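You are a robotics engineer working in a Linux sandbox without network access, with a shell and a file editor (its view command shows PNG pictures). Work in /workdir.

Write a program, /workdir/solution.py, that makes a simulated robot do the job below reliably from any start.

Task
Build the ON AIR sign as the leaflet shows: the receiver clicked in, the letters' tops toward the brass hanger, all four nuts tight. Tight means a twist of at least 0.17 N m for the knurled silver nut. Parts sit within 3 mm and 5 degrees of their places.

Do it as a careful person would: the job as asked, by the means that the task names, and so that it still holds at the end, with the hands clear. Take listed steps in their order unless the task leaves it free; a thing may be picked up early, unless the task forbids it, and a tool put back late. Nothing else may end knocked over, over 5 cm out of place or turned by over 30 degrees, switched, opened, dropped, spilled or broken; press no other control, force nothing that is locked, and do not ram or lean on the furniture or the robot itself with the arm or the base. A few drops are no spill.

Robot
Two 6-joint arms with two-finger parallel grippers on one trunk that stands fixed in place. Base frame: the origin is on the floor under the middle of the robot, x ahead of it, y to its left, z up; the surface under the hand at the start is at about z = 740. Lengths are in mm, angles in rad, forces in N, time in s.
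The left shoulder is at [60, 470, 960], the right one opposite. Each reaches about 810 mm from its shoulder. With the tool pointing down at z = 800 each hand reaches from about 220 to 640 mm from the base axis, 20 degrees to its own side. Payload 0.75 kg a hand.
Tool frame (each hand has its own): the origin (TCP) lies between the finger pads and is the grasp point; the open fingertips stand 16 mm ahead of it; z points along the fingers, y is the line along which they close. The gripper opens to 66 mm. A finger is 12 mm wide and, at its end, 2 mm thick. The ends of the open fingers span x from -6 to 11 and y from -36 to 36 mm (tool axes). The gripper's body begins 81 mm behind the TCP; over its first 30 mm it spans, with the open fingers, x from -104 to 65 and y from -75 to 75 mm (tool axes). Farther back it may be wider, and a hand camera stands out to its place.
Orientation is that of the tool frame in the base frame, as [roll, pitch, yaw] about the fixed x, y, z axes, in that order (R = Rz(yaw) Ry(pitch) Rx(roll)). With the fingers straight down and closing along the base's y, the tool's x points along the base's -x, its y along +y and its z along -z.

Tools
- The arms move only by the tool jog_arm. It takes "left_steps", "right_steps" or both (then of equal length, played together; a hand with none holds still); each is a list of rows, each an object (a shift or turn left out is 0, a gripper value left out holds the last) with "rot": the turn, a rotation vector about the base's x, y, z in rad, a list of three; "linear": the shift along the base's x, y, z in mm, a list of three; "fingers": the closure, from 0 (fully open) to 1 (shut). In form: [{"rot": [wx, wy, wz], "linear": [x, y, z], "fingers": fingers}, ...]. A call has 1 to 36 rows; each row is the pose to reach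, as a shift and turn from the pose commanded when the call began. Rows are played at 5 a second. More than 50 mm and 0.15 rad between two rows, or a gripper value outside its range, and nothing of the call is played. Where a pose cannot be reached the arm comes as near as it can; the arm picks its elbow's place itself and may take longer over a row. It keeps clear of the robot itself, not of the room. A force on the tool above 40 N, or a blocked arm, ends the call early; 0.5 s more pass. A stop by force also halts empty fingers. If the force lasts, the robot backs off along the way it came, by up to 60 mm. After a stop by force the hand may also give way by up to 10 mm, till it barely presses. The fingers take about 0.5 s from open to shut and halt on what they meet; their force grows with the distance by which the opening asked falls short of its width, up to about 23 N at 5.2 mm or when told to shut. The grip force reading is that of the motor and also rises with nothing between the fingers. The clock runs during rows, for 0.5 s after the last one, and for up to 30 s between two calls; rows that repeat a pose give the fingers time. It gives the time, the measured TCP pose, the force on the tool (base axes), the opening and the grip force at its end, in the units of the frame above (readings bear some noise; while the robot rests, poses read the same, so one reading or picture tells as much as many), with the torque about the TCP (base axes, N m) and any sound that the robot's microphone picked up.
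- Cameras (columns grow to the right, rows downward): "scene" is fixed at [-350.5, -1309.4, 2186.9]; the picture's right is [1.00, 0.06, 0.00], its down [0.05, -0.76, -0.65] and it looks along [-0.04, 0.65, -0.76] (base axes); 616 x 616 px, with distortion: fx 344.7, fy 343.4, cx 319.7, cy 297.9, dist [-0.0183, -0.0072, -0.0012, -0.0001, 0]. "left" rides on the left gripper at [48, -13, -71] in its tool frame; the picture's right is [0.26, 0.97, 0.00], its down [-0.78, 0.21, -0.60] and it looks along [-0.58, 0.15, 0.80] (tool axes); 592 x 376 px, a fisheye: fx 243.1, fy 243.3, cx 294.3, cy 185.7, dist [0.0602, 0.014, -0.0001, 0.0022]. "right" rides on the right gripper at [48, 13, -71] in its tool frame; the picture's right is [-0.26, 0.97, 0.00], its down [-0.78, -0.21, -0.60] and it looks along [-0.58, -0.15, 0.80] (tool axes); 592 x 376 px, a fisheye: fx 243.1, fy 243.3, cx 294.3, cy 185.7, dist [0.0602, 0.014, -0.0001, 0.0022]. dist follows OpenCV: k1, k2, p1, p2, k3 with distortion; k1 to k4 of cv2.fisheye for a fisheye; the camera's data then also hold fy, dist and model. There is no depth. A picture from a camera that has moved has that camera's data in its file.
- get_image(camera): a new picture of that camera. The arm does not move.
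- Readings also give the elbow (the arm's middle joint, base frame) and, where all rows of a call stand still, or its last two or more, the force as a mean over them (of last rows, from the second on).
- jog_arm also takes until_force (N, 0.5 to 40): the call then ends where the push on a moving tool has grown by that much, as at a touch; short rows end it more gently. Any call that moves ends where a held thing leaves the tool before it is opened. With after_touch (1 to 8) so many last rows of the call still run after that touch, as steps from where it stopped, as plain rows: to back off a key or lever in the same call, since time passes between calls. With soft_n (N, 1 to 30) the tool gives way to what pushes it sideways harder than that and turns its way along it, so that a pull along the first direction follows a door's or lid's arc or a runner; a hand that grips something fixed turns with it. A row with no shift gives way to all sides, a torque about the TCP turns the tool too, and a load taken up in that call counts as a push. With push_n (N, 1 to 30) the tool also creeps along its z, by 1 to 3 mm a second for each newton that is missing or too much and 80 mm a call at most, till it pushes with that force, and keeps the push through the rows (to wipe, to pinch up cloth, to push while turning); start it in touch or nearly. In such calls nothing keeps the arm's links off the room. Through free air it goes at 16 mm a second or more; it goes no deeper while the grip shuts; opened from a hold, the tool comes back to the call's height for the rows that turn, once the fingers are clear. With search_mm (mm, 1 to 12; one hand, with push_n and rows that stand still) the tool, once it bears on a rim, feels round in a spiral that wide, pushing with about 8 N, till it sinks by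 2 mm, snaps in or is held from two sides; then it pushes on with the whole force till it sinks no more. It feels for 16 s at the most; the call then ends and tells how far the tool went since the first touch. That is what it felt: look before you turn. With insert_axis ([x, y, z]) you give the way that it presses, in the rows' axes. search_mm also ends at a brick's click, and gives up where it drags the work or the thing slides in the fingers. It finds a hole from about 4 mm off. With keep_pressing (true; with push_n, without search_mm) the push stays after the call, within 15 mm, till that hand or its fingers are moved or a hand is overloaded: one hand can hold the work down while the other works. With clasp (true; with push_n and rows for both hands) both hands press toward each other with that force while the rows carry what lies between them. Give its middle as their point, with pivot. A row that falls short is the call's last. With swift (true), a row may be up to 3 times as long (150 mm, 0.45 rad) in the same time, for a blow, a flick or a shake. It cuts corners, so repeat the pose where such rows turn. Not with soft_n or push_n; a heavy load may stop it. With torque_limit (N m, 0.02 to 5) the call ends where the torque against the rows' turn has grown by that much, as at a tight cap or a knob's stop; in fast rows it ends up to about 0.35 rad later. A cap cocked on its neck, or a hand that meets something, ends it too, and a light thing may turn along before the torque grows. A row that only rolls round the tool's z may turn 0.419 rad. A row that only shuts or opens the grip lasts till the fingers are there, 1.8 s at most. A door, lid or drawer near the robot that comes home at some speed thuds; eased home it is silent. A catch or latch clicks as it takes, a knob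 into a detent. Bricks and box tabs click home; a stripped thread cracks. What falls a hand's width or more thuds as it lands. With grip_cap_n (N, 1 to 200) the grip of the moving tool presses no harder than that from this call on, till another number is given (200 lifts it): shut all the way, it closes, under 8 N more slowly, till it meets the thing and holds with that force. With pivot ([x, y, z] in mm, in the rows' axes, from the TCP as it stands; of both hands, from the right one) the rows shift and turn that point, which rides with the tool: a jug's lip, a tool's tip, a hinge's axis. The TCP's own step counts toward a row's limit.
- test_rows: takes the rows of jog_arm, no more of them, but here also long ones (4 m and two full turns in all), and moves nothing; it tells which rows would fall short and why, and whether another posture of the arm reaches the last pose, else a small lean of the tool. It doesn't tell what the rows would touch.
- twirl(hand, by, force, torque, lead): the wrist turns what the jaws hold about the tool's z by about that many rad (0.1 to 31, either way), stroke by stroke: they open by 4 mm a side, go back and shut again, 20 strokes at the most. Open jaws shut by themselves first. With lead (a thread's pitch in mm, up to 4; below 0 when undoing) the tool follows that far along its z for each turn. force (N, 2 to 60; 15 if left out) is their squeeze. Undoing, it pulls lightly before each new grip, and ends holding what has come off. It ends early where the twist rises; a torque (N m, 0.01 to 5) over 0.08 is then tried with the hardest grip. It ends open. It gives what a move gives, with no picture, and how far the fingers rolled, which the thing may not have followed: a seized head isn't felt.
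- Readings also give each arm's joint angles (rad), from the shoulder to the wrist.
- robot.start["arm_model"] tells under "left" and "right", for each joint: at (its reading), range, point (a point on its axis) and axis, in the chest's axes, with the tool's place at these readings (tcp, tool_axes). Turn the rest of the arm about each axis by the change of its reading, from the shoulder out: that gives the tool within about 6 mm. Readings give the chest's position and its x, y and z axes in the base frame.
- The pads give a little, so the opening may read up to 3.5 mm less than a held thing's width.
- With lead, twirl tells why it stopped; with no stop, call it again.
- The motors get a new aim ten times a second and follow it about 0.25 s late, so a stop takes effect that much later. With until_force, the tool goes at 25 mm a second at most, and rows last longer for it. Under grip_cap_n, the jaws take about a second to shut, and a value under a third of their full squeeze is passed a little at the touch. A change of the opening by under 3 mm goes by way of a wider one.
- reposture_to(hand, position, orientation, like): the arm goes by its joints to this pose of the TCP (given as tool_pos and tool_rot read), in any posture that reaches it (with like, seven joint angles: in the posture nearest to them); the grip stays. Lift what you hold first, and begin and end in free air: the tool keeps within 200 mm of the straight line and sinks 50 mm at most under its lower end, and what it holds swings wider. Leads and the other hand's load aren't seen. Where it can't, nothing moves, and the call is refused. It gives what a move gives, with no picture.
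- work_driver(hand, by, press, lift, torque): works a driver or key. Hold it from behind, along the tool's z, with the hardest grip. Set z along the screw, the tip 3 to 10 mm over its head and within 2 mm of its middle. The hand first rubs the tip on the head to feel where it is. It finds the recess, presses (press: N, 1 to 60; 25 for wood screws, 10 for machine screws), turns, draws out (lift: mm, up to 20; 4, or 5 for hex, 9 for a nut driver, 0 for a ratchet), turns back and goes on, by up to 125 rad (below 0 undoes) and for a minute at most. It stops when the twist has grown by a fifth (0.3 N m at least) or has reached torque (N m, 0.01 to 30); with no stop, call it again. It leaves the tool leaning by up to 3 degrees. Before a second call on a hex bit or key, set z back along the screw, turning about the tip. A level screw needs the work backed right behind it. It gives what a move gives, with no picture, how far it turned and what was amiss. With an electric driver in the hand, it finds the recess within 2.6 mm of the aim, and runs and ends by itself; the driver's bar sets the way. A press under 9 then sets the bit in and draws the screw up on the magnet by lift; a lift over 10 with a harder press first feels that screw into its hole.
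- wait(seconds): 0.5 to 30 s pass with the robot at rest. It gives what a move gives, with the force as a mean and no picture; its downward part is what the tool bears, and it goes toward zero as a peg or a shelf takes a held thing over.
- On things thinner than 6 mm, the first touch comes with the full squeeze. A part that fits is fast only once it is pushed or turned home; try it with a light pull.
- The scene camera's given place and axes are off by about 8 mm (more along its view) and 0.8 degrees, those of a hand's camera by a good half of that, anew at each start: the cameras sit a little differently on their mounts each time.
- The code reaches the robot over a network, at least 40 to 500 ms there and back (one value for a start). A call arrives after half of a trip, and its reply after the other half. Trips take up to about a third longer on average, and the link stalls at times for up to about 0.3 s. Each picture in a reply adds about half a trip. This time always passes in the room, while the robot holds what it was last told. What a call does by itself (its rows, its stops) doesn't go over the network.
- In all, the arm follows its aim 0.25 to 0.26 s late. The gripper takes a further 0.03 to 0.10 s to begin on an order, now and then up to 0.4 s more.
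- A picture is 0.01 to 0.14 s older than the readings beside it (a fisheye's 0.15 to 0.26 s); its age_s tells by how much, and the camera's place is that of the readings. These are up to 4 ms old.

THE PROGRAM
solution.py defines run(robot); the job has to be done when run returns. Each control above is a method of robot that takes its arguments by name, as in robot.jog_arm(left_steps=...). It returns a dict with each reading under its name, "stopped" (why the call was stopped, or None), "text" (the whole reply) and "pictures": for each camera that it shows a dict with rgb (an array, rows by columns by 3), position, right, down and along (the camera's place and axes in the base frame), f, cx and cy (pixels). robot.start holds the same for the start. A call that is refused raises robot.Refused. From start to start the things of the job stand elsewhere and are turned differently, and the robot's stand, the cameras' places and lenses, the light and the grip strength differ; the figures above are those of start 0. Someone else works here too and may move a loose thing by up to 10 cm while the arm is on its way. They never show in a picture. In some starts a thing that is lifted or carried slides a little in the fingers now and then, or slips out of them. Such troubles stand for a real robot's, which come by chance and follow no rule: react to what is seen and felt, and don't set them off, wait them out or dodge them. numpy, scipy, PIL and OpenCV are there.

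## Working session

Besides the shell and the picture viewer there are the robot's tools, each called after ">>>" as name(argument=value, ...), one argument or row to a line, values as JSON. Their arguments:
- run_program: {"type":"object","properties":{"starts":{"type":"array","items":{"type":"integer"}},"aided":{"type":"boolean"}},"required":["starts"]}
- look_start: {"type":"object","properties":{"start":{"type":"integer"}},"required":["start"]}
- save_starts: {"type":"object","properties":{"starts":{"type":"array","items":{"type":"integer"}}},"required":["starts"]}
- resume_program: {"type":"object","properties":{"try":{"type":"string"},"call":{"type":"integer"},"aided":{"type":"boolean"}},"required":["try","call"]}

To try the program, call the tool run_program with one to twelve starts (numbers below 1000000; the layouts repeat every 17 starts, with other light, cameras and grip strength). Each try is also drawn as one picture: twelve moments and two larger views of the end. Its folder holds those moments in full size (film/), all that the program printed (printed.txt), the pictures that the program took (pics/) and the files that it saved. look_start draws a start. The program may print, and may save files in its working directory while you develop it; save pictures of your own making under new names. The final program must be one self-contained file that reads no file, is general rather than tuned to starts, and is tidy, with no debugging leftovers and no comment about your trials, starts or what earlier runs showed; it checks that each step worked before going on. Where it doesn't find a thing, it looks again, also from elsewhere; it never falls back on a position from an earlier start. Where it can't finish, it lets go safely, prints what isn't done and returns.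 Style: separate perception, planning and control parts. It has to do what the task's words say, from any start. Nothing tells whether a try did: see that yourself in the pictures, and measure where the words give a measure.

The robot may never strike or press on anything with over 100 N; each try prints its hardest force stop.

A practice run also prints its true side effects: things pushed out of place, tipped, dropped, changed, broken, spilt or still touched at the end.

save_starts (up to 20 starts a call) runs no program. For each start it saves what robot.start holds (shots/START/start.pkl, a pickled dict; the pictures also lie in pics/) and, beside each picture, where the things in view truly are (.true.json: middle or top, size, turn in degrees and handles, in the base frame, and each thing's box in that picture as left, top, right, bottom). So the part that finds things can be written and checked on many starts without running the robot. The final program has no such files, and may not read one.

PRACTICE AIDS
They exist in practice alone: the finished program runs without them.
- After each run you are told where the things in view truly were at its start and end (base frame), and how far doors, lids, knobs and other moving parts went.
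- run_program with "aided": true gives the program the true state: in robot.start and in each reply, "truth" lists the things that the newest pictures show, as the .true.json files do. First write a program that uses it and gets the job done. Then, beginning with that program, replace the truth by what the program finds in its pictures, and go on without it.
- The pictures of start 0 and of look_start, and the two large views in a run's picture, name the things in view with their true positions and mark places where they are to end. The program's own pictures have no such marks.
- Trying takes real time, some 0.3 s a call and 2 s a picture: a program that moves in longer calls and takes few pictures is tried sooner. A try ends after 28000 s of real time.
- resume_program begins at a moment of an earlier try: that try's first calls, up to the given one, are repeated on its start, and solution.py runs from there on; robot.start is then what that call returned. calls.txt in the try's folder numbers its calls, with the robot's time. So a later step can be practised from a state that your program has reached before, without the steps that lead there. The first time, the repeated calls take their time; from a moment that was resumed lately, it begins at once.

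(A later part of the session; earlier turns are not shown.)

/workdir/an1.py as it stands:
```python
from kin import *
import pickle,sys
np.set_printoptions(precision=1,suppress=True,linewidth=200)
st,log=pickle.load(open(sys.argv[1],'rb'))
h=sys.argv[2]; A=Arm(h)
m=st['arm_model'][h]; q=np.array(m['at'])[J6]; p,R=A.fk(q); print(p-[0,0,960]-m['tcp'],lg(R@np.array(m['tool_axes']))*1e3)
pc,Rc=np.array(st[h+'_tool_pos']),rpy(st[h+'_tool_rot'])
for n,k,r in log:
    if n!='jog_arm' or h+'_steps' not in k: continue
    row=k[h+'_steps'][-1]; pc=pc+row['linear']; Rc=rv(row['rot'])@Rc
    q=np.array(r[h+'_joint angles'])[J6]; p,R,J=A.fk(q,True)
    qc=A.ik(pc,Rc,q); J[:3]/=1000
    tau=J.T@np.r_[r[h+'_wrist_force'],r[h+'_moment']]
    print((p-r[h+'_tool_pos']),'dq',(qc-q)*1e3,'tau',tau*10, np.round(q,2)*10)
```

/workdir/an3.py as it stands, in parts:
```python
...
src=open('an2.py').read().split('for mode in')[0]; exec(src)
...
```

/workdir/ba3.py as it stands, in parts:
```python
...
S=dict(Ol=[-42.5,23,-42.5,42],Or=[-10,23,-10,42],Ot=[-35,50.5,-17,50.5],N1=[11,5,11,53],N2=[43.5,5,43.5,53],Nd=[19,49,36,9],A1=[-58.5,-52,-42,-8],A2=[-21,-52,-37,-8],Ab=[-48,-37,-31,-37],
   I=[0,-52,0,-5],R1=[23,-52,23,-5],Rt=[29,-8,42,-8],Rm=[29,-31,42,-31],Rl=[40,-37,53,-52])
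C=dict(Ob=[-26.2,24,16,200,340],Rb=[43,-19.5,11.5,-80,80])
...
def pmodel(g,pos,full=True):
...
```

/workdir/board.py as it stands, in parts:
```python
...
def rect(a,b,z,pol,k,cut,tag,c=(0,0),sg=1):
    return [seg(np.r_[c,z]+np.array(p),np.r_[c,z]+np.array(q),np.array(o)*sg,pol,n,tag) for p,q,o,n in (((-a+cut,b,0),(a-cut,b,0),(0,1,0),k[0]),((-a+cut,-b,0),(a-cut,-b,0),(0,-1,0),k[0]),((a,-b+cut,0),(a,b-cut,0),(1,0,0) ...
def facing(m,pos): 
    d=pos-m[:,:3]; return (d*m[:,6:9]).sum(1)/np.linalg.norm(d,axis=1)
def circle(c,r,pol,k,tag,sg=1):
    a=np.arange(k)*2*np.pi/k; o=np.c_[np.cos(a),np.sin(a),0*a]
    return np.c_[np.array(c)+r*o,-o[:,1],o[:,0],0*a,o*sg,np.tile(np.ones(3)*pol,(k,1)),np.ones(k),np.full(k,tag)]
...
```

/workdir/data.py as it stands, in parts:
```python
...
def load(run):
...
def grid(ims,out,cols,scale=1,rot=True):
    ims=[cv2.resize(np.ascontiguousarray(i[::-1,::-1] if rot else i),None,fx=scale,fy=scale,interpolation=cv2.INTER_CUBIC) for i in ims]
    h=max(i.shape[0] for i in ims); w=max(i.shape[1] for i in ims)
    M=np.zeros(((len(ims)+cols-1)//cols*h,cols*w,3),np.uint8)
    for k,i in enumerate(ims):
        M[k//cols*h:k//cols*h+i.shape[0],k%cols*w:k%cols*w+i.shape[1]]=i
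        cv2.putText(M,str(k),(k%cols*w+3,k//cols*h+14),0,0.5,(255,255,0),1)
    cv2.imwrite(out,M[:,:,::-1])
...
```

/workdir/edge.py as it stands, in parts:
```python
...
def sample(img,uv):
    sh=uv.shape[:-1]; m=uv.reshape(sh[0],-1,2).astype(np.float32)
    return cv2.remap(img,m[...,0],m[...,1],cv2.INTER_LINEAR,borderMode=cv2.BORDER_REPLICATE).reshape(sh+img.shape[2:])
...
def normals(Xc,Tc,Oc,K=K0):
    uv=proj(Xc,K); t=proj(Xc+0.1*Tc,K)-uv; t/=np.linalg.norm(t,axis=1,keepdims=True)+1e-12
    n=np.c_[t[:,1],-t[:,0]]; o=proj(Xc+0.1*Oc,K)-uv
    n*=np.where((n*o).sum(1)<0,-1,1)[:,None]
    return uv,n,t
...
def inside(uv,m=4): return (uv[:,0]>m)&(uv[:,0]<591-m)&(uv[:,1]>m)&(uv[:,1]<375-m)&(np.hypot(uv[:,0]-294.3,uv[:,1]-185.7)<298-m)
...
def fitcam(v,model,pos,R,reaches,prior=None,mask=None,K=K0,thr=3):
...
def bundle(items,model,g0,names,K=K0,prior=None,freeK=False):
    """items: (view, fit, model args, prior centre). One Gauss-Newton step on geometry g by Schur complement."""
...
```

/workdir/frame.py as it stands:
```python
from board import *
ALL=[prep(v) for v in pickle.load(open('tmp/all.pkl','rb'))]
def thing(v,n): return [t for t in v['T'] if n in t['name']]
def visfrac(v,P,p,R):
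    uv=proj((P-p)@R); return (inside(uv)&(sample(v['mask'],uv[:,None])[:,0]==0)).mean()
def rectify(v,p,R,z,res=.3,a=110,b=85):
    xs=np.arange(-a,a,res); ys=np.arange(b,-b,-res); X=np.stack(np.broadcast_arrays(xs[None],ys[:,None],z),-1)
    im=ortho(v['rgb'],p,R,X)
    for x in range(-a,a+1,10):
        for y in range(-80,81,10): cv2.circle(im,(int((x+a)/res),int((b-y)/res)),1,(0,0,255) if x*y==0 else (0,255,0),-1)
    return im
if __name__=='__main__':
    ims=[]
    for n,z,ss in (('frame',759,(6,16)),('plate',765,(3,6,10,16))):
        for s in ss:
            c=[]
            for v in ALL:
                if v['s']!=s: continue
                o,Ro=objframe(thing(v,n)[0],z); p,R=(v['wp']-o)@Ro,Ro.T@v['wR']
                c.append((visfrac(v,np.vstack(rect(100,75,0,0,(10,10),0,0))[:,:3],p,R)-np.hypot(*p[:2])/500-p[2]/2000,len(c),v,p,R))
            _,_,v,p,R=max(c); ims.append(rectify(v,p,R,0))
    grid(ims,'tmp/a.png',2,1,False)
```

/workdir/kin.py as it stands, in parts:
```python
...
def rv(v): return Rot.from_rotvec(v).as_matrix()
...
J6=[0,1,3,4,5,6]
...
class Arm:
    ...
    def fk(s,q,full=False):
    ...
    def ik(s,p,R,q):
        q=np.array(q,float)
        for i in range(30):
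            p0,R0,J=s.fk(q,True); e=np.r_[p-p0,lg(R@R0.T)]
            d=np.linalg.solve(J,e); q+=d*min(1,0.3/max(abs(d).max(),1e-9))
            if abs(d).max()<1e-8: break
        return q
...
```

View /workdir/tmp/a.png

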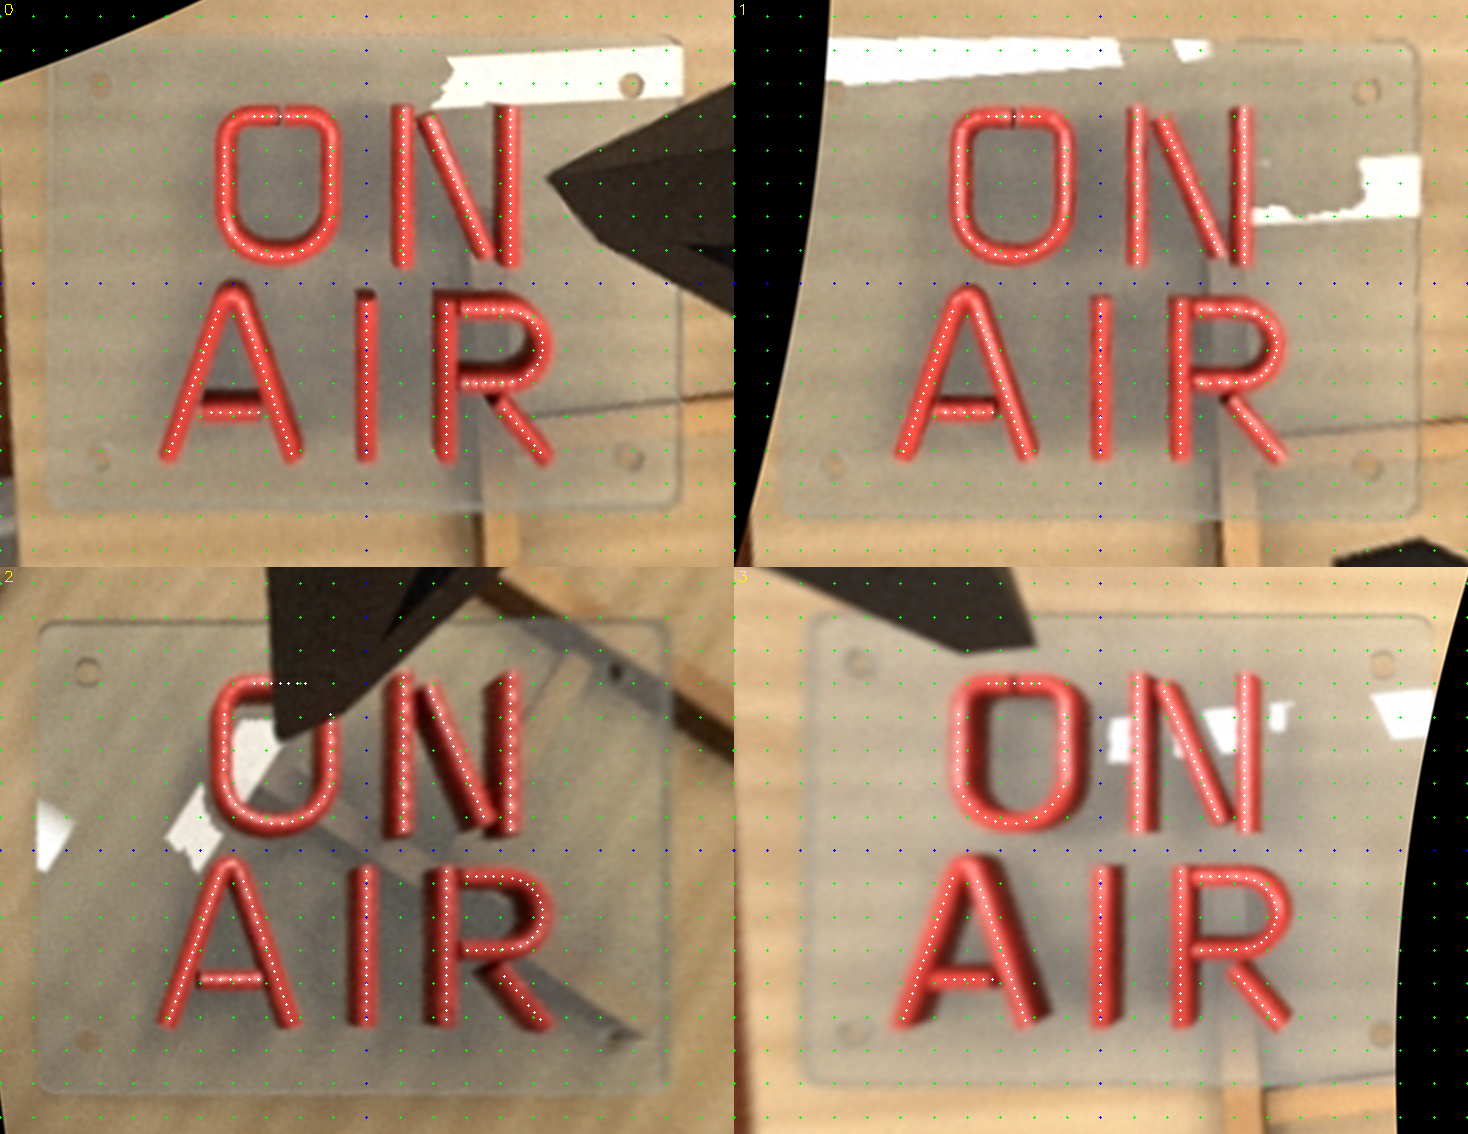

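```bash
cd /workdir; cat > ba4.py <<'E'
from ba3 import *
import ba3
from scipy.optimize import minimize
G,V=pickle.load(open('tmp/pv.pkl','rb'))
for v in V: v['f']=fitcam(v,lambda pos:pmodel(G,pos,0),v['f']['pos'],v['f']['R'],[3,2,2],None,v['mask'],thr=2)
def score(x,blur):
    tot=0
    for v in V:
        pos,R=v['f']['pos'],v['f']['R']; out=[]
        for m in rect(100,75,0,0,(36,28),9,0): m[:,12]=facing(m,pos)<0.02; out.append(m)
        for m in rect(100,75,-5,0,(36,28),9,1): m[:,12]=facing(m,pos)>0.02; m[:,8]=-1; out.append(m)
        for a in (-1,1):
            for b in (-1,1): out.append(circle([a*84,b*59,0],3.6,0,20,2,-1))
        M=np.vstack(out); X=M[:,:3]*x[3]+x[:3]; uv,n,t=normals((X-pos)@R,M[:,3:6]@R,M[:,6:9]@R)
        ok=inside(uv)&(M[:,12]>0)&(sample(v['mask'],uv[:,None])[:,0]==0)
        g=np.linalg.norm(sample(v['img'],(uv+n*blur)[:,None])[:,0]-sample(v['img'],(uv-n*blur)[:,None])[:,0],axis=1)
        tot+=(np.sqrt(g)*ok).sum()/ok.sum()
    return -tot/len(V)
r=[(score([0,y,z,s],1.),y,z,s) for y in (0,1,2,3) for z in (-4,-2,0,2) for s in (.96,.98,1,1.02)]; r.sort(); print(r[:5])
o=minimize(score,[0,r[0][1],r[0][2],r[0][3]],args=(.7,),method='Nelder-Mead',options=dict(initial_simplex=np.array([0,r[0][1],r[0][2],r[0][3]])+np.vstack([np.zeros(4),np.diag([.5,.5,1,.005])]),xatol=.01,fatol=1e-4)); print(o.x,o.fun)
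x=o.x; s=x[3]; print('scale',s)
# rebuild the letters in plate coordinates
S2={};C2={}
for k,q in S.items():
    a,b=np.array(q[:2],float),np.array(q[2:],float); t=(b-a)/np.linalg.norm(b-a); n=np.array([t[1],-t[0]])
    S[k]=list(np.r_[(a+n*G[k+'0']-x[:2])/s,(b+n*G[k+'1']-x[:2])/s]); G[k+'0']=G[k+'1']=0.
for k,q in C.items():
    C[k]=[(q[0]+G[k+'x']-x[0])/s,(q[1]+G[k+'y']-x[1])/s,(q[2]+G[k+'r'])/s,q[3],q[4]]; G[k+'x']=G[k+'y']=G[k+'r']=0.
G['zc']=(G['zc']-x[2])/s; G['zb']=(G['zb']-x[2])/s; G['hr']=3.6
for v in V: v['f']['pos']=(v['f']['pos']-x[:3])/s
names=[k for k in G if k not in('a','b')]
for it in range(8):
    for v in V: v['f']=fitcam(v,lambda pos:pmodel(G,pos),v['f']['pos'],v['f']['R'],[2,2],None,v['mask'],thr=2)
    x,sd=bundle([(v,v['f'],(),(v['f']['pos'],v['f']['R'])) for v in V],pmodel,G,names)
    for k,d in zip(names,x): G[k]+=np.clip(1.3*d,-1,1)
print({k:round(float(G[k]),2) for k in names[:4]},np.mean([v['f']['good']/v['f']['vis'].sum() for v in V]))
for k,q in S.items():
    a,b=np.array(q[:2],float),np.array(q[2:],float); t=(b-a)/np.linalg.norm(b-a); n=np.array([t[1],-t[0]]); print(k,np.r_[a+n*G[k+'0'],b+n*G[k+'1']].round(1))
for k,q in C.items(): print(k,np.round([q[0]+G[k+'x'],q[1]+G[k+'y'],q[2]+G[k+'r']],1))
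print([ (v['s'],round(float((v['wp']-v['wR']@v['f']['R'].T@v['f']['pos'])[2]),1),thing(v,'plate')[0]['centre'][2]-3.5) for v in V])
ims=[]
for v in sorted(V,key=lambda v:-v['f']['good'])[:4]:
    f=v['f']; im=rectify(v,f['pos'],f['R'],0)
    for x,y in pmodel(G,f['pos'])[-80:,:2]: cv2.circle(im,(int((x+110)/.3),int((85-y)/.3)),1,(255,255,255),-1)
    ims.append(im)
grid(ims,'tmp/a.png',2,1,False)
E
python ba4.py
```

```text
[(np.float64(-4.018887242691683), 0, 0, 1), (np.float64(-3.845035056400881), 1, 0, 1), (np.float64(-3.7407661774423095), 0, 2, 1), (np.float64(-3.6546899535771655), 0, -2, 1.02), (np.float64(-3.647403830407868), 0, -2, 1)]
[0.24 0.08 0.1  1.  ] -3.4804356579146556
scale 0.9991224736591735
{'r': 2.79, 'zc': 10.02, 'zb': 3.01, 'hr': 4.02} 0.8332979582361093
Ol [-42.9  22.9 -42.8  42. ]
Or [-10.8  22.9 -11.   42. ]
Ot [-35.3  50.1 -17.3  50. ]
N1 [11.   4.9 11.1 53. ]
N2 [43.1  4.9 43.1 53. ]
Nd [18.6 48.9 35.6  8.8]
A1 [-59.6 -51.8 -44.2  -7.4]
A2 [-22.1 -52.4 -37.3  -8.1]
Ab [-48.3 -38.8 -31.3 -38.8]
I [ -0.1 -52.1   0.1  -5.1]
R1 [ 24.  -52.1  24.   -5.1]
Rt [28.8 -7.9 41.8 -7.9]
Rm [ 28.8 -30.   41.8 -29.6]
Rl [ 40.3 -36.6  53.1 -51.9]
Ob [-26.9  24.7  16.6]
Rb [ 42.  -18.9  10.7]
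[(3, 755.7, 758.5), (3, 755.1, 758.5), (3, 755.6, 758.5), (3, 757.6, 758.5), (6, 753.1, 755.5), (6, 754.1, 755.5), (6, 752.9, 755.5), (6, 755.3, 755.5), (10, 755.2, 756.5), (10, 755.7, 756.5), (10, 757.1, 756.5), (10, 756.4, 756.5), (10, 757.4, 756.5), (16, 753.5, 755.5), (16, 753.8, 755.5), (16, 750.9, 755.5), (16, 752.9, 755.5)]
```

View /workdir/tmp/a.png

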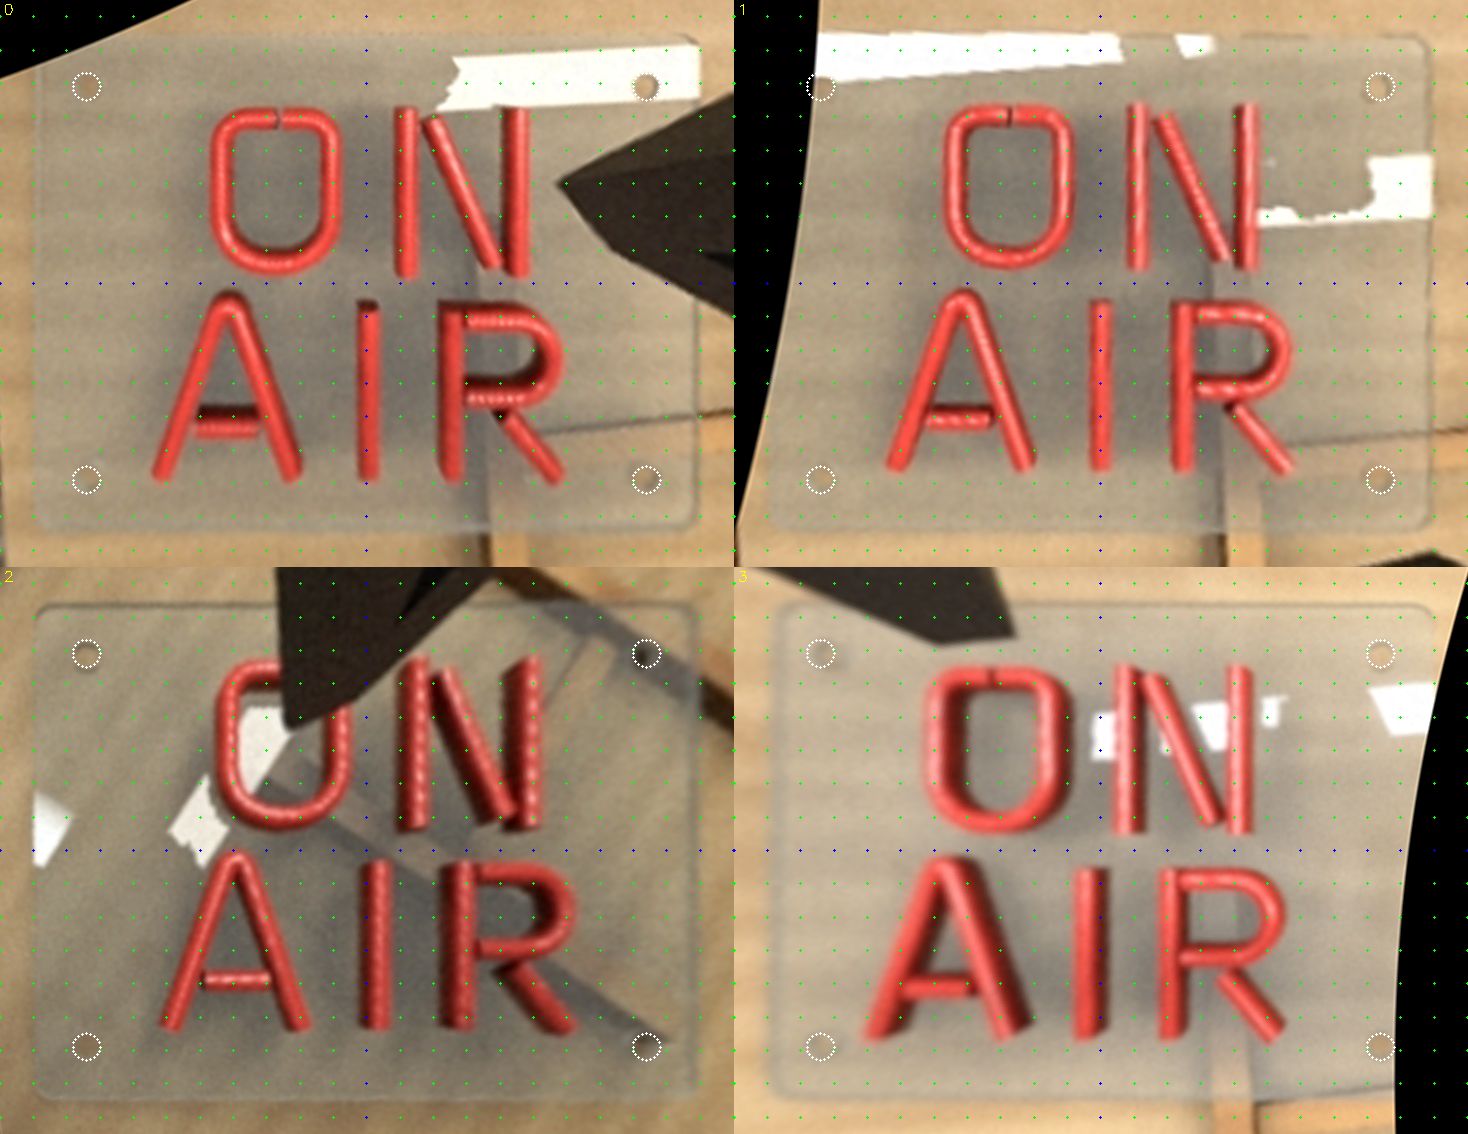

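```bash
cd /workdir
cat e3.py an3.py; python - <<'E'
import pickle,numpy as np
from kin import *
for s in range(17):
    d=pickle.load(open(f'shots/{s}/start.pkl','rb'))
    o=[]
    for h in('left','right'):
        p,R=Arm(h).fk(np.array(d[h+'_joint angles'])[J6]); o+=[(p-d[h+'_tool_pos']).round(1),d[h+'_tool_pos']]
    print(s,d['chest position'],*o)
print(d.keys()); print(d['arm_model']['left'])
E
```

```text
def run(robot):
    x=X(robot); out=[]
    try:
        x.call('jog_arm',left_steps=[dict(linear=[0,40*i,0]) for i in range(1,7)])
        h='right'; A=Arm(h); pc,Rc=x.pose(h)
        def to(qs,tag,**k):
            nonlocal pc,Rc
            P=[A.fk(q) for q in qs]
            r=x.call('jog_arm',right_steps=[dict(linear=list(p-pc),rot=list(lg(R@Rc.T))) for p,R in P],**k)
            pc,Rc=P[-1]; out.append((tag,qs[-1],r)); return r
        q0=A.ika(pc,Rc)
        for P,R in (([390,-84,860],down(0.5)),([300,-300,830],down(0.5))):
            q1=A.ika(np.array(P,float),R)
            to([q0+(q1-q0)*min(i/12,1) for i in range(1,15)],'move'); q0=q1
            sg=np.array([1,1,-1,1,-1,1]); 
            for a in list(range(1,9))+list(range(7,-9,-1))+list(range(-7,1)):
                to([q0+sg*a*0.004],'step')
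                if a in (8,-8):
                    if P[0]>350: x.pic(h)
                    for k in range(3): out.append(('wait',q0+sg*a*0.004,x.call('wait',seconds=1.5)))
            for amp,n in ((0.03,16),(0.02,12),(0.03,30)):
                for s in (1,-1):
                    to([q0+s*sg*0.04]*2,'pre'); to([q0]*2,'ret')
                    to([q0+sg*amp*(1-i/n)*(-1)**i for i in range(n+1)]+[q0],'dith')
            for s in (1,-1):
                to([q0+s*sg*0.04]*2,'pre'); to([q0]*2,'ret')
                to([q0+sg*0.022*(1-(i//2)/8)*(-1)**(i//2) for i in range(17)]+[q0],'dith2')
    finally:
        x.save(); pickle.dump(out,open('out.pkl','wb'))
from board import *
import re
src=open('an2.py').read().split('for mode in')[0]; exec(src)
rows=[]
for s in (3,6,10,16):
    W=[v for v in V if v['s']==s]; st,log=pickle.load(open(f'runs/003_start{s}/log.pkl','rb')); o,Ro=objframe(st['truth'][0],off=(0,12,0))
    for h in ('left','right'):
        qs=[np.array(r[h+'_joint angles'])[J6] for n,k,r in log if n=='jog_arm' and h+'_steps' in k]
        for v in W:
            if v['h']==h:
                i=[i for i,q in enumerate(qs) if (q==v['q']).all()][0]; v['dq']=qs[i]-qs[i-1]
    def f(x,raw=False):
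        oo=o+np.r_[x[0:2],x[15]]; RR=rz(x[2])@Ro; r=[]; rr=[]
        for v in W:
            k=v['h']=='left'; A=Arm(v['h']); p,R=model('J',x[3+6*k:9+6*k],A,v); J=A.fk(v['q'],True)[2]
            cp,cR=oo+RR@v['f']['pos'],RR@v['f']['R']; Rt=cR@v['mR'].T; pt=cp-Rt@v['mp']
            e=np.r_[pt-p,np.degrees(lg(Rt@R.T))]; rr.append(np.degrees(np.linalg.solve(J,np.r_[pt-p,lg(Rt@R.T)]))); r+=list(e/[.7,.7,.7,.15,.15,.15])
        return np.array(rr) if raw else np.r_[r,x[:3]/[.3,.3,.005],x[3:15]/.04]
    x=np.zeros(16)
    for i in range(2):
        r=f(x); Jx=np.array([(f(x+e*1e-5)-r)/1e-5 for e in np.eye(16)]).T; x-=np.linalg.lstsq(Jx,r,rcond=None)[0]
    print(s,'dz',x[15])
    for v,e in zip(W,f(x,True)): rows.append(np.r_[e,gtorque(Arm(v['h']),v['q']),np.sign(v['dq']),v['q'],v['h']=='left',s])
D=np.array(rows); np.save('tmp/D.npy',D)
print(D[:,:6].std(0))
for j in range(6): print(j,[np.corrcoef(D[:,j],D[:,6*k+j]+1e-9*np.random.rand(len(D)))[0,1].round(2).item() for k in (1,2,3)], np.polyfit(D[:,12+j],D[:,j],1))
im=np.full((600,1500,3),255,np.uint8)
for j in range(6):
    for r in D:
        for k,(c,sc) in enumerate(((6+j,None),(18+j,None))):
            a=D[:,c]; u=(r[c]-a.min())/(np.ptp(a)+1e-9)
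            cv2.circle(im,(int(250*j+10+230*u),int(150+300*k-r[j]*120)),2,(255,0,0) if r[12+j]>0 else (0,0,255),-1)
    cv2.line(im,(250*j,0),(250*j,600),(0,0,0))
cv2.imwrite('tmp/a.png',im)
0 [0.1, -0.1, 960.0] [ 0.  -0.7 -0.1] [350.9, 33.4, 996.7] [0.3 0.5 0.1] [394.7, -293.9, 1037.1]
1 [0.1, -0.3, 960.1] [-0.1  0.1  0.1] [332.2, 121.3, 987.5] [0.4 0.8 0. ] [357.4, -216.4, 1042.2]
2 [0.1, -0.2, 960.2] [ 0.6 -0.4 -0.2] [334.7, 114.1, 1000.1] [ 0.5 -0.   0.2] [427.1, -280.0, 1025.9]
3 [-0.0, -0.0, 960.0] [ 0.3 -0.2 -0.6] [327.7, 133.2, 1013.5] [ 0.4 -0.2 -0.4] [309.6, -170.4, 1073.9]
4 [-0.1, 0.0, 959.9] [-0.1 -0.1 -0.3] [282.4, 62.0, 1043.0] [0.4 0.6 0. ] [355.9, -217.5, 986.9]
5 [-0.1, -0.0, 959.8] [ 0.2 -0.5 -0.2] [335.0, 112.8, 1012.7] [ 0.3  0.1 -0.4] [315.5, -159.4, 1070.2]
6 [-0.1, -0.2, 959.9] [ 0.4 -0.4 -0.5] [349.3, 46.9, 1004.6] [0.9 0.4 0.1] [375.9, -283.5, 1061.4]
7 [-0.1, -0.1, 960.1] [ 0.  -0.3  0.2] [396.2, 275.1, 1070.0] [ 0.2  0.7 -0.4] [278.5, -75.0, 1047.5]
8 [0.1, -0.0, 960.1] [ 0.1 -0.3 -0.4] [322.4, 146.3, 1037.9] [0.  0.4 0.4] [318.2, -152.9, 1055.6]
9 [0.0, 0.1, 960.2] [ 0.2 -0.  -0.2] [328.1, 132.6, 1041.0] [ 0.   0.5 -0.4] [364.6, -203.9, 1009.4]
10 [0.1, 0.1, 959.8] [ 0.  -0.2  0.3] [414.3, 315.8, 1003.3] [ 0.2  0.2 -0.4] [338.9, -95.3, 985.5]
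11 [0.2, 0.0, 960.1] [ 0.2 -0.5 -0.3] [347.9, 55.7, 987.3] [ 0.2 -0.1 -0.6] [420.8, -289.3, 1003.0]
12 [-0.2, 0.0, 960.1] [ 0.1 -0.5 -0.2] [327.8, 133.0, 1012.0] [-0.   1.   0.1] [374.9, -181.8, 989.0]
13 [-0.1, 0.0, 959.9] [ 0.1 -0.4  0. ] [276.8, 84.4, 1074.4] [0.6 0.4 0.1] [357.4, -215.8, 1003.8]
14 [0.0, 0.0, 960.1] [-0.1 -0.4  0.2] [280.4, 71.9, 1068.0] [ 0.5 -0.2 -0.2] [389.7, -221.9, 1012.5]
15 [-0.1, -0.0, 959.9] [-0.4 -0.2  0.1] [280.6, 71.9, 1070.7] [ 0.2  0.5 -0.5] [352.1, -225.3, 1079.3]
16 [0.0, -0.1, 959.9] [ 0.8 -0.1  0.6] [353.4, 224.3, 1069.2] [-0.1  0.4 -0.2] [326.1, -135.9, 1000.0]
dict_keys(['stopped', 'text', 't', 'left_tool_pos', 'left_tool_rot', 'left_wrist_force', 'left_moment', 'left_finger_gap', 'left_finger_force', 'left_joint angles', 'left_elbow', 'right_tool_pos', 'right_tool_rot', 'right_wrist_force', 'right_moment', 'right_finger_gap', 'right_finger_force', 'right_joint angles', 'right_elbow', 'chest position', 'chest axes', 'pictures', 'arm_model'])
{'at': [0.69708, 0.0946, 0.0, 1.42314, -0.00017, 1.64654, 0.69516], 'range': [[-3.05433, 3.05433], [-1.81514, 1.22173], [0.0, 0.0], [0.03491, 3.10669], [-3.05433, 3.05433], [-1.8326, 2.19911], [-3.05433, 3.05433]], 'point': [[60.0, 470.0, -48.0], [60.0, 470.0, 0.0], [60.0, 470.0, 0.0], [127.2, 413.8, 293.0], [280.3, 285.6, 303.7], [356.9, 221.5, 309.0], [355.1, 223.0, 204.3]], 'axis': [[0.0, 0.0, -1.0], [0.642, 0.7667, 0.0], [0.0, 0.0, 0.0], [0.642, 0.7667, 0.0], [-0.7657, 0.641, -0.0532], [0.6419, 0.7668, 0.0002], [0.0171, -0.0147, 0.9997]], 'slides': [False, False, False, False, False, False, False], 'tcp': [353.5, 224.4, 109.3], 'tool_axes': [[-0.9999, 0.001, 0.0164], [0.0013, 0.9999, 0.0146], [-0.0163, 0.0147, -0.9998]]}
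```

```bash
cd /workdir; python - <<'E'
import pickle,numpy as np
from kin import *
np.set_printoptions(precision=1,suppress=True,linewidth=220,sign=' ')
st,log=pickle.load(open('runs/004_start6/log.pkl','rb')); last=st
for i,(n,k,r) in enumerate(log[:110]):
    if n!='jog_arm': print(n); 
    if 'left_tool_pos' not in r: continue
    if n=='jog_arm':
        h='left' if 'left_steps' in k else 'right'; A=Arm(h); q0=np.array(last[h+'_joint angles'])[J6]; q1=np.array(r[h+'_joint angles'])[J6]
        p,R=A.fk(q0); row=k[h+'_steps'][-1]; qc=A.ik(p+row['linear'],rv(row['rot'])@R,q0); J=A.fk(q1,True)[2]
        tau=J.T@np.r_[np.array(r[h+'_wrist_force'])/1000,r[h+'_moment']]
        if i<64: print(i,h[0],len(k[h+'_steps']),'cmd',' '.join('%4.0f'%a for a in (qc-q0)*1000),'| got',' '.join('%4.0f'%a for a in (q1-q0)*1000),'| tau',' '.join('%5.2f'%a for a in tau))
    last=r
E
```

```text
Traceback (most recent call last):
  File "<stdin>", line 10, in <module>
KeyError: 'rot'
```

```bash
cd /workdir; python - <<'E'
import pickle,numpy as np
from kin import *
st,log=pickle.load(open('runs/004_start6/log.pkl','rb')); last=st
for i,(n,k,r) in enumerate(log[:110]):
    if 'left_tool_pos' not in r: continue
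    if n=='jog_arm' and i>0:
        h='left' if 'left_steps' in k else 'right'; A=Arm(h); q0=np.array(last[h+'_joint angles'])[J6]; q1=np.array(r[h+'_joint angles'])[J6]
        p,R=A.fk(q0); row=k[h+'_steps'][-1]; qc=A.ik(p+row['linear'],rv(row['rot'])@R,q0); J=A.fk(q1,True)[2]
        tau=J.T@np.r_[np.array(r[h+'_wrist_force'])/1000,r[h+'_moment']]
        if i<56: print(i,h[0],len(k[h+'_steps']),'cmd',' '.join('%4.0f'%a for a in (qc-q0)*1000),'| got',' '.join('%4.0f'%a for a in (q1-q0)*1000),'| tau',' '.join('%5.2f'%a for a in tau))
    last=r
print(r['text'])
E
```

```text
1 r 14 cmd  329  601 -232    3 -390 -168 | got  323  590 -199   11 -405 -168 | tau -0.21  0.81  3.43 -0.09  2.43  0.04
2 r 1 cmd    4    4   -4    4   -4    4 | got    3    5   -8    0   -2    0 | tau -0.10  0.19  3.02 -0.08  2.35  0.01
3 r 1 cmd    4    4   -4    4   -4    4 | got    6    4   -5    0   -2    2 | tau -0.38  0.63  2.44 -0.30  1.71 -0.13
4 r 1 cmd    4    4   -4    4   -4    4 | got    3    3   -2    7   -3    2 | tau -0.47  1.12  3.55 -0.35  2.32 -0.12
5 r 1 cmd    4    4   -4    4   -4    4 | got    5    4   -5    0   -5    3 | tau -0.35  0.88  3.45 -0.28  2.39 -0.10
6 r 1 cmd    4    4   -4    4   -4    4 | got    4    5   -2    5   -2    9 | tau -0.17  1.32  3.76 -0.28  2.47 -0.12
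7 r 1 cmd    4    4   -4    4   -4    4 | got    3    5   -5    5   -7    1 | tau -0.19  0.21  1.62 -0.11  1.25 -0.08
8 r 1 cmd    4    4   -4    4   -4    4 | got    2    2   -2    7   -9    2 | tau -0.30 -0.75  0.87 -0.20  1.07 -0.04
9 r 1 cmd    4    4   -4    4   -4    4 | got    9    3    0    0   -2    7 | tau -0.55  0.95  3.59 -0.29  2.44 -0.05
14 r 1 cmd   -4   -4    4   -4    4   -4 | got    0    0    0    0    0    0 | tau -0.29 -0.74 -1.05 -0.08 -0.51  0.02
15 r 1 cmd   -4   -4    4   -4    4   -4 | got   -4    0    2   -2    0   -2 | tau  0.08 -1.12 -2.86  0.20 -1.77  0.08
16 r 1 cmd   -4   -4    4   -4    4   -4 | got   -1   -2    2  -10   11   -3 | tau  0.36 -0.17 -0.91  0.22 -0.66  0.04
17 r 1 cmd   -4   -4    4   -4    4   -4 | got   -6    0    5    0   -4   -5 | tau  0.50 -0.64 -3.22  0.18 -2.22  0.05
18 r 1 cmd   -4   -4    4   -4    4   -4 | got   -3    0    2   -2   11   -2 | tau  0.34 -0.28 -1.89  0.29 -1.43  0.11
19 r 1 cmd   -4   -4    4   -4    4   -4 | got   -7    0    0    0    0   -5 | tau  0.20 -0.28 -3.70  0.22 -2.87  0.08
20 r 1 cmd   -4   -4    4   -4    4   -4 | got   -2   -1    2   -9    9   -7 | tau -0.08  0.29 -2.86  0.12 -2.47  0.13
21 r 1 cmd   -4   -4    4   -4    4   -4 | got   -5   -7    8    0   -2   -5 | tau  0.16  0.06 -3.48  0.26 -2.74  0.15
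22 r 1 cmd   -4   -4    4   -4    4   -4 | got   -2   -2    2  -10    9    0 | tau  0.72  0.69 -1.73  0.38 -1.75  0.07
23 r 1 cmd   -4   -4    4   -4    4   -4 | got   -5   -5    3    0    0   -2 | tau  0.20 -0.59 -3.63  0.19 -2.59  0.07
24 r 1 cmd   -4   -4    4   -4    4   -4 | got   -4   -2    2   -2   17   -4 | tau -0.14  1.76  0.64  0.06 -0.31  0.10
25 r 1 cmd   -4   -4    4   -4    4   -4 | got   -5   -2    0    0   -2   -7 | tau  0.16  0.12 -3.31  0.17 -2.63  0.10
26 r 1 cmd   -4   -4    4   -4    4   -4 | got   -5   -7    7   -7    0   -7 | tau -0.00 -0.27 -3.55  0.09 -2.68  0.10
27 r 1 cmd   -4   -4    4   -4    4   -4 | got   -2   -1    5   -7    5    0 | tau  0.26  0.07 -2.91  0.21 -2.39  0.09
28 r 1 cmd   -4   -4    4   -4    4   -4 | got   -5   -9    7    0    2   -3 | tau -0.04 -0.30 -3.65  0.06 -2.70  0.09
29 r 1 cmd   -4   -4    4   -4    4   -4 | got   -2   -4    2   -8    5   -7 | tau  0.44 -0.29 -3.49  0.27 -2.68  0.11
34 r 1 cmd    4    4   -4    4   -4    4 | got    0    0    0    0    2    0 | tau  0.03  0.97  0.65  0.09  0.03  0.02
35 r 1 cmd    4    4   -4    4   -4    4 | got    0    0    0    5   -3    0 | tau  0.05  1.11  0.58 -0.06 -0.01 -0.02
36 r 1 cmd    4    4   -4    4   -4    4 | got    3    0    0    2  -11    2 | tau -0.21  0.31  0.33 -0.20  0.16 -0.09
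37 r 1 cmd    4    4   -4    4   -4    4 | got    7    0   -2    0   -2    7 | tau -0.43  1.17  3.21 -0.29  2.00 -0.12
38 r 1 cmd    4    4   -4    4   -4    4 | got    3    0   -2    7   -6    8 | tau  0.14  1.02  2.59 -0.07  1.60 -0.13
39 r 1 cmd    4    4   -4    4   -4    4 | got    4    5  -10    3    3    4 | tau  0.07  1.05  3.61 -0.04  2.34 -0.05
40 r 1 cmd    4    4   -4    4   -4    4 | got    3    2   -4    4   -3    2 | tau -0.21  1.13  3.60 -0.20  2.38 -0.11
41 r 1 cmd    4    4   -4    4   -4    4 | got    2    9   -8    6    0    0 | tau -0.19  0.76  2.66 -0.21  1.81 -0.10
42 r 2 cmd   40   39  -39   41  -40   39 | got   49   33  -28   41  -51   45 | tau -0.01  0.80  3.29 -0.16  2.31 -0.05
43 r 2 cmd  -40  -40   39  -41   41  -39 | got  -42  -13   23  -37   38  -35 | tau -0.60 -0.30 -3.25 -0.10 -2.48  0.11
44 r 18 cmd    0    0    0    0    0    0 | got   -2  -12    6    0    6   -3 | tau -0.32  0.63  0.61 -0.15  0.22  0.07
45 r 2 cmd  -40  -40   40  -41   40  -39 | got  -40  -35   41  -37   29  -35 | tau  0.16 -0.41 -3.59  0.11 -2.67  0.11
46 r 2 cmd   40   40  -40   41  -40   38 | got   39   11  -20   37  -33   28 | tau  0.10  0.96  3.75 -0.16  2.59 -0.16
47 r 18 cmd    0    0    0    0    0    0 | got    5   21  -26    0    5    8 | tau  0.14  0.52  1.70  0.13  1.11  0.09
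48 r 2 cmd   40   40  -40   41  -40   39 | got   37   35  -38   37  -35   30 | tau  0.23  1.58  3.84 -0.19  2.43 -0.15
49 r 2 cmd  -40  -40   39  -41   40  -39 | got  -44  -14   23  -35   39  -33 | tau  0.16 -0.45 -3.84  0.23 -2.93  0.13
50 r 14 cmd    0    0    0    0    0    0 | got    3  -12   17   -6   -7    0 | tau -0.18  0.69 -0.76 -0.01 -0.93 -0.03
51 r 2 cmd  -40  -40   40  -41   39  -38 | got  -36  -37   37  -34   36  -35 | tau  0.09 -0.55 -3.65  0.12 -2.67  0.09
52 r 2 cmd   40   40  -41   41  -40   38 | got   36   17  -28   38  -34   28 | tau  0.20  1.23  3.82 -0.09  2.53 -0.12
53 r 14 cmd    0    0    0    0    0    0 | got    2   11  -11   -4   -4    7 | tau  0.40 -0.16 -0.28  0.15 -0.17  0.04
54 r 2 cmd   40   40  -40   41  -40   39 | got   40   28  -22   42  -42   36 | tau  0.30  0.57  3.01 -0.06  2.21 -0.08
55 r 2 cmd  -40  -40   39  -41   41  -39 | got  -43  -11   19  -31   40  -34 | tau  0.26  0.10 -3.43  0.27 -2.82  0.13
t: 162.7
left_tool_pos: [346.7, 288.3, 1010.1]
left_tool_rot: [3.131, -0.014, 3.136]
left_wrist_force: [0.0, -0.9, 0.5]
left_moment: [0.0, 0.02, 0.01]
left_finger_gap: 65.9
left_finger_force: 0.0
left_joint angles: [0.565, -0.04, 0.0, 1.785, -0.002, 1.414, 0.56]
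left_elbow: [100.1, 444.9, 1261.8]
right_tool_pos: [295.5, -304.3, 832.8]
right_tool_rot: [3.135, -0.005, -2.642]
right_wrist_force: [-4.8, -3.7, 1.7]
right_moment: [-0.11, 0.03, 0.12]
right_finger_gap: 65.9
right_finger_force: 0.0
right_joint angles: [0.609, 0.089, 0.0, 2.311, 0.01, 0.747, 0.101]
right_elbow: [130.1, -421.0, 1254.1]
right joints allow a turn about the tool's z of: [2.967, -3.142]
chest position: [-0.1, -0.2, 959.9]
chest axes: [[1.0, 0.0, 0.0], [0.0, 1.0, 0.0], [0.0, 0.0, 1.0]]
```

```bash
mkdir -p /workdir/src /workdir/old; cd /workdir; cat > src/a_geometry.py <<'E'
"""Builds the ON AIR sign.

Parts of this file: geometry and the kit's measures, perception, planning, control, the job.
Lengths are in mm, angles in rad. A pose is a 4 x 4 matrix; a step is six numbers, a shift and
a rotation vector in the pose's own axes.
"""
import functools
import itertools
from dataclasses import dataclass, field

import cv2
import numpy as np
from scipy.spatial.transform import Rotation

# =====================================================================================
# Geometry
# =====================================================================================

HANDS = ("left", "right")
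UP = np.array([0.0, 0.0, 1.0])
norm = np.linalg.norm


def rot(vector):
    return cv2.Rodrigues(np.array(vector, float))[0]


def rotvec(matrix):
    return Rotation.from_matrix(matrix).as_rotvec()


def rot_x(angle):
    return rot([angle, 0, 0])


def rot_y(angle):
    return rot([0, angle, 0])


def rot_z(angle):
    return rot([0, 0, angle])


def pose(position=(0, 0, 0), axes=None):
    result = np.eye(4)
    result[:3, 3] = position
    if axes is not None:
        result[:3, :3] = axes
    return result


def level_pose(xy, z, yaw=0.0):
    return pose([xy[0], xy[1], z], rot_z(yaw))


def inverse(a):
    return pose(-a[:3, :3].T @ a[:3, 3], a[:3, :3].T)


def stepped(a, step):
    return a @ pose(step[:3], rot(step[3:]))


def step_between(a, b):
    change = inverse(a) @ b
    return np.r_[change[:3, 3], rotvec(change[:3, :3])]


def raised(a, height):
    return pose([0, 0, height]) @ a


def blend(a, b, share):
    return stepped(a, share * step_between(a, b))


def carry(a, points):
    return np.asarray(points, float) @ a[:3, :3].T + a[:3, 3]


def adjoint(a):
    """Turns a step in the axes of `a` into the same motion in the axes that `a` is given in."""
    axes = a[:3, :3]
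    return np.block([[axes, np.cross(a[:3, 3], axes.T).T], [np.zeros((3, 3)), axes]])


def yaw_of(a):
    return float(np.arctan2(a[1, 0], a[0, 0]))


def lean_of(a):
    return float(np.arccos(np.clip(abs(a[2, 2]), 0, 1)))


def wrapped(angle, period=2 * np.pi):
    return (angle + period / 2) % period - period / 2


def spread(shift, height, lean, yaw):
    """Covariance of a step, from its standard deviations."""
    return np.diag(np.square([shift, shift, height, lean, lean, yaw]))


class Kinematics:
    """One arm as its motors see it: joint angles to the tool's pose and back."""

    UPPER_ARM, FOREARM, HAND = np.array([60.0, 0.0, 300.0]), 300.0, 199.7
    TOOL_AXES = np.array([[0.0, 0, 1], [0, 1, 0], [-1, 0, 0]])
    LOW = np.array([-3.0, -1.75, 0.45, -3.0, -1.75, -2.95])
    HIGH = np.array([3.0, 1.18, 3.0, 3.0, 2.12, 2.95])

    def __init__(self, hand):
        self.sign = -1 if hand == "left" else 1
        self.shoulder = np.array([60.0, -470.0 * self.sign, 960.0])

    def forward(self, q):
        axes = rot_z(self.sign * q[0]) @ rot_y(q[1])
        elbow = self.shoulder + axes @ self.UPPER_ARM
        axes = axes @ rot_y(q[2] - np.pi / 2)
        wrist = elbow + self.FOREARM * axes[:, 0]
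        axes = axes @ rot_x(self.sign * q[3]) @ rot_y(q[4]) @ rot_x(self.sign * q[5])
        return pose(wrist + self.HAND * axes[:, 0], axes @ self.TOOL_AXES)

    def backward(self, tool):
        """Joint angles with the elbow up, or None where the wrist is out of reach."""
        wrist = tool[:3, 3] - self.HAND * tool[:3, 2] - self.shoulder
        far, upper, fore = norm(wrist), norm(self.UPPER_ARM), self.FOREARM
        if not 50 < far < upper + fore:
            return None
        heading = np.arctan2(wrist[1], wrist[0])
        kink = np.arctan2(self.UPPER_ARM[0], self.UPPER_ARM[2])
        rise = np.arcsin(wrist[2] / far) + np.arccos((upper**2 + far**2 - fore**2) / (2 * upper * far))
        shoulder = np.pi / 2 - kink - rise
        elbow = np.pi + kink - np.arccos((upper**2 + fore**2 - far**2) / (2 * upper * fore))
        rest = (rot_z(heading) @ rot_y(shoulder + elbow - np.pi / 2)).T @ tool[:3, :3] @ self.TOOL_AXES.T
        return np.array([self.sign * heading, shoulder, elbow,
                         self.sign * np.arctan2(rest[1, 0], -rest[2, 0]),
                         np.arccos(np.clip(rest[0, 0], -1, 1)),
                         self.sign * np.arctan2(rest[0, 1], rest[0, 2])])

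    def allows(self, q):
        return q is not None and bool(np.all(q > self.LOW) and np.all(q < self.HIGH)) \
            and q[4] > 0.3 and abs(q[3]) < 1.5


def tool_pose(position, yaw=0.0, lean=0.0):
    """Fingers down with the camera looking along `yaw`, then leaning that way by `lean`."""
    return pose(position, rot_z(yaw) @ rot_y(-lean) @ np.diag([-1.0, 1.0, -1.0]))


E
cat > src/dev.py <<'E'


class Recorder:
    def __init__(self, robot):
        self.robot, self.start, self.Refused, self.log = robot, robot.start, robot.Refused, []

    def __getattr__(self, name):
        def call(**k):
            try:
                r = getattr(self.robot, name)(**k)
            except self.Refused as e:
                self.log.append((name, k, {'refused': str(e)})); raise
            self.log.append((name, k, r)); return r
        return call


_run = run


def run(robot):
    import pickle
    rec = Recorder(robot)
    globals()['REC'] = rec
    try:
        _run(rec)
    finally:
        pickle.dump((rec.start, rec.log), open('log.pkl', 'wb'))
        if TRACE: open('trace.txt', 'w').write('\n'.join(TRACE))


TRACE = []


def trace(*a):
    np.set_printoptions(precision=2, suppress=True, linewidth=220)
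    TRACE.append('%d ' % len(REC.log) + ' '.join('%.2f' % x if isinstance(x, float) else str(x) for x in a))
E
cat > x1.py <<'E'
HYST=np.array([5,18,14,3,5,5])/1000
class H:
    def __init__(s,robot,name): s.r=robot; s.n=name; s.k=Kinematics(name); s.b=np.zeros(6); s.upd(robot.start)
    def upd(s,r): s.q=np.array(r[s.n+'_joint angles'])[[0,1,3,4,5,6]]
    def go(s,T,f=None,hold=2):
        q1=s.k.backward(T); assert s.k.allows(q1),(T,q1)
        T0=s.k.forward(s.q); d=q1-s.q; sg=np.sign(d)*(abs(d)>.003); ff=sg*np.maximum(0,HYST/2-sg*s.b)
        for n in range(1,34):
            P=[T0]+[s.k.forward(s.q+d*(i/n)+ff) for i in range(1,n+1)]
            st=np.array([step_between(a,b) for a,b in zip(P,P[1:])])
            if norm(st[:,:3],axis=1).max()<42 and norm(st[:,3:],axis=1).max()<.14: break
        rows=[dict(linear=list(p[:3,3]-T0[:3,3]),rot=list(rotvec(p[:3,:3]@T0[:3,:3].T))) for p in P[1:]+P[-1:]*hold]
        if f is not None:
            for r in rows: r['fingers']=f
        q0=s.q; s.upd(s.r.jog_arm(**{s.n+'_steps':rows})); s.b=np.clip(s.b+d+ff-(s.q-q0),-HYST/2,HYST/2)
def run(robot):
    A={h:H(robot,h) for h in HANDS}
    V=[(280,400,930,0,-.15,0),(290,230,930,0,-.1,0),(290,60,930,0,-.1,0),(400,40,920,-.9,.0,0),(380,100,900,-.2,.1,.5),(470,70,920,-.5,.3,0),(540,230,930,-.2,.3,0),(480,230,930,-1.4,.1,0),(530,400,930,0,.1,0),(410,400,930,0,0,0)]
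    for h,s in (('left',1),('right',-1)): A[h].go(tool_pose([280,400*s,930],0,-.15))
    for h,s in (('left',1),('right',-1)):
        for x,y,z,yaw,lean,f in V:
            A[h].go(tool_pose([x,y*s,z],yaw*s,lean),f); robot.get_image(camera=h)
E
cat src/a_geometry.py x1.py src/dev.py > solution.py; mv e1.py e2.py e3.py an1.py an3.py old/; python - <<'E'
exec(open('src/a_geometry.py').read())
V=[(280,400,930,0,-.15,0),(290,230,930,0,-.1,0),(290,60,930,0,-.1,0),(400,40,920,-.9,.0,0),(380,100,900,-.2,.1,.5),(470,70,920,-.5,.3,0),(540,230,930,-.2,.3,0),(480,230,930,-1.4,.1,0),(530,400,930,0,.1,0),(410,400,930,0,0,0)]
k=Kinematics('left')
for x,y,z,yaw,lean,f in V:
    T=tool_pose([x,y,z],yaw,lean); q=k.backward(T); print(None if q is None else q.round(2),k.allows(q),q is not None and abs(k.forward(q)-T).max()<1e-6,T[:3,2].round(2))
E
```

```text
[ 0.27 -0.22  2.27  0.04  1.24  0.26] True True [-0.15  0.   -0.99]
[0.77 0.05 1.96 0.07 1.2  0.74] True True [-0.1  0.  -1. ]
[1.02 0.47 1.34 0.09 1.38 1.  ] True True [-0.1  0.  -1. ]
[ 0.9   0.75  0.88 -0.    1.51  0.  ] True True [ 0.  0. -1.]
[ 0.88  0.48  1.44 -0.07  1.15  0.71] True True [ 0.1  -0.02 -1.  ]
[ 0.8   0.62  1.16 -0.1   1.09  0.34] True True [ 0.26 -0.14 -0.96]
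[ 0.5   0.47  1.36 -0.1   1.02  0.34] True True [ 0.29 -0.06 -0.96]
[ 0.49  0.44  1.39  0.08  1.25 -0.94] True True [ 0.02 -0.1  -1.  ]
[ 0.15  0.39  1.48 -0.02  1.18  0.16] True True [ 0.1  0.  -1. ]
[ 0.2   0.08  1.92 -0.    1.14  0.2 ] True True [ 0.  0. -1.]
```

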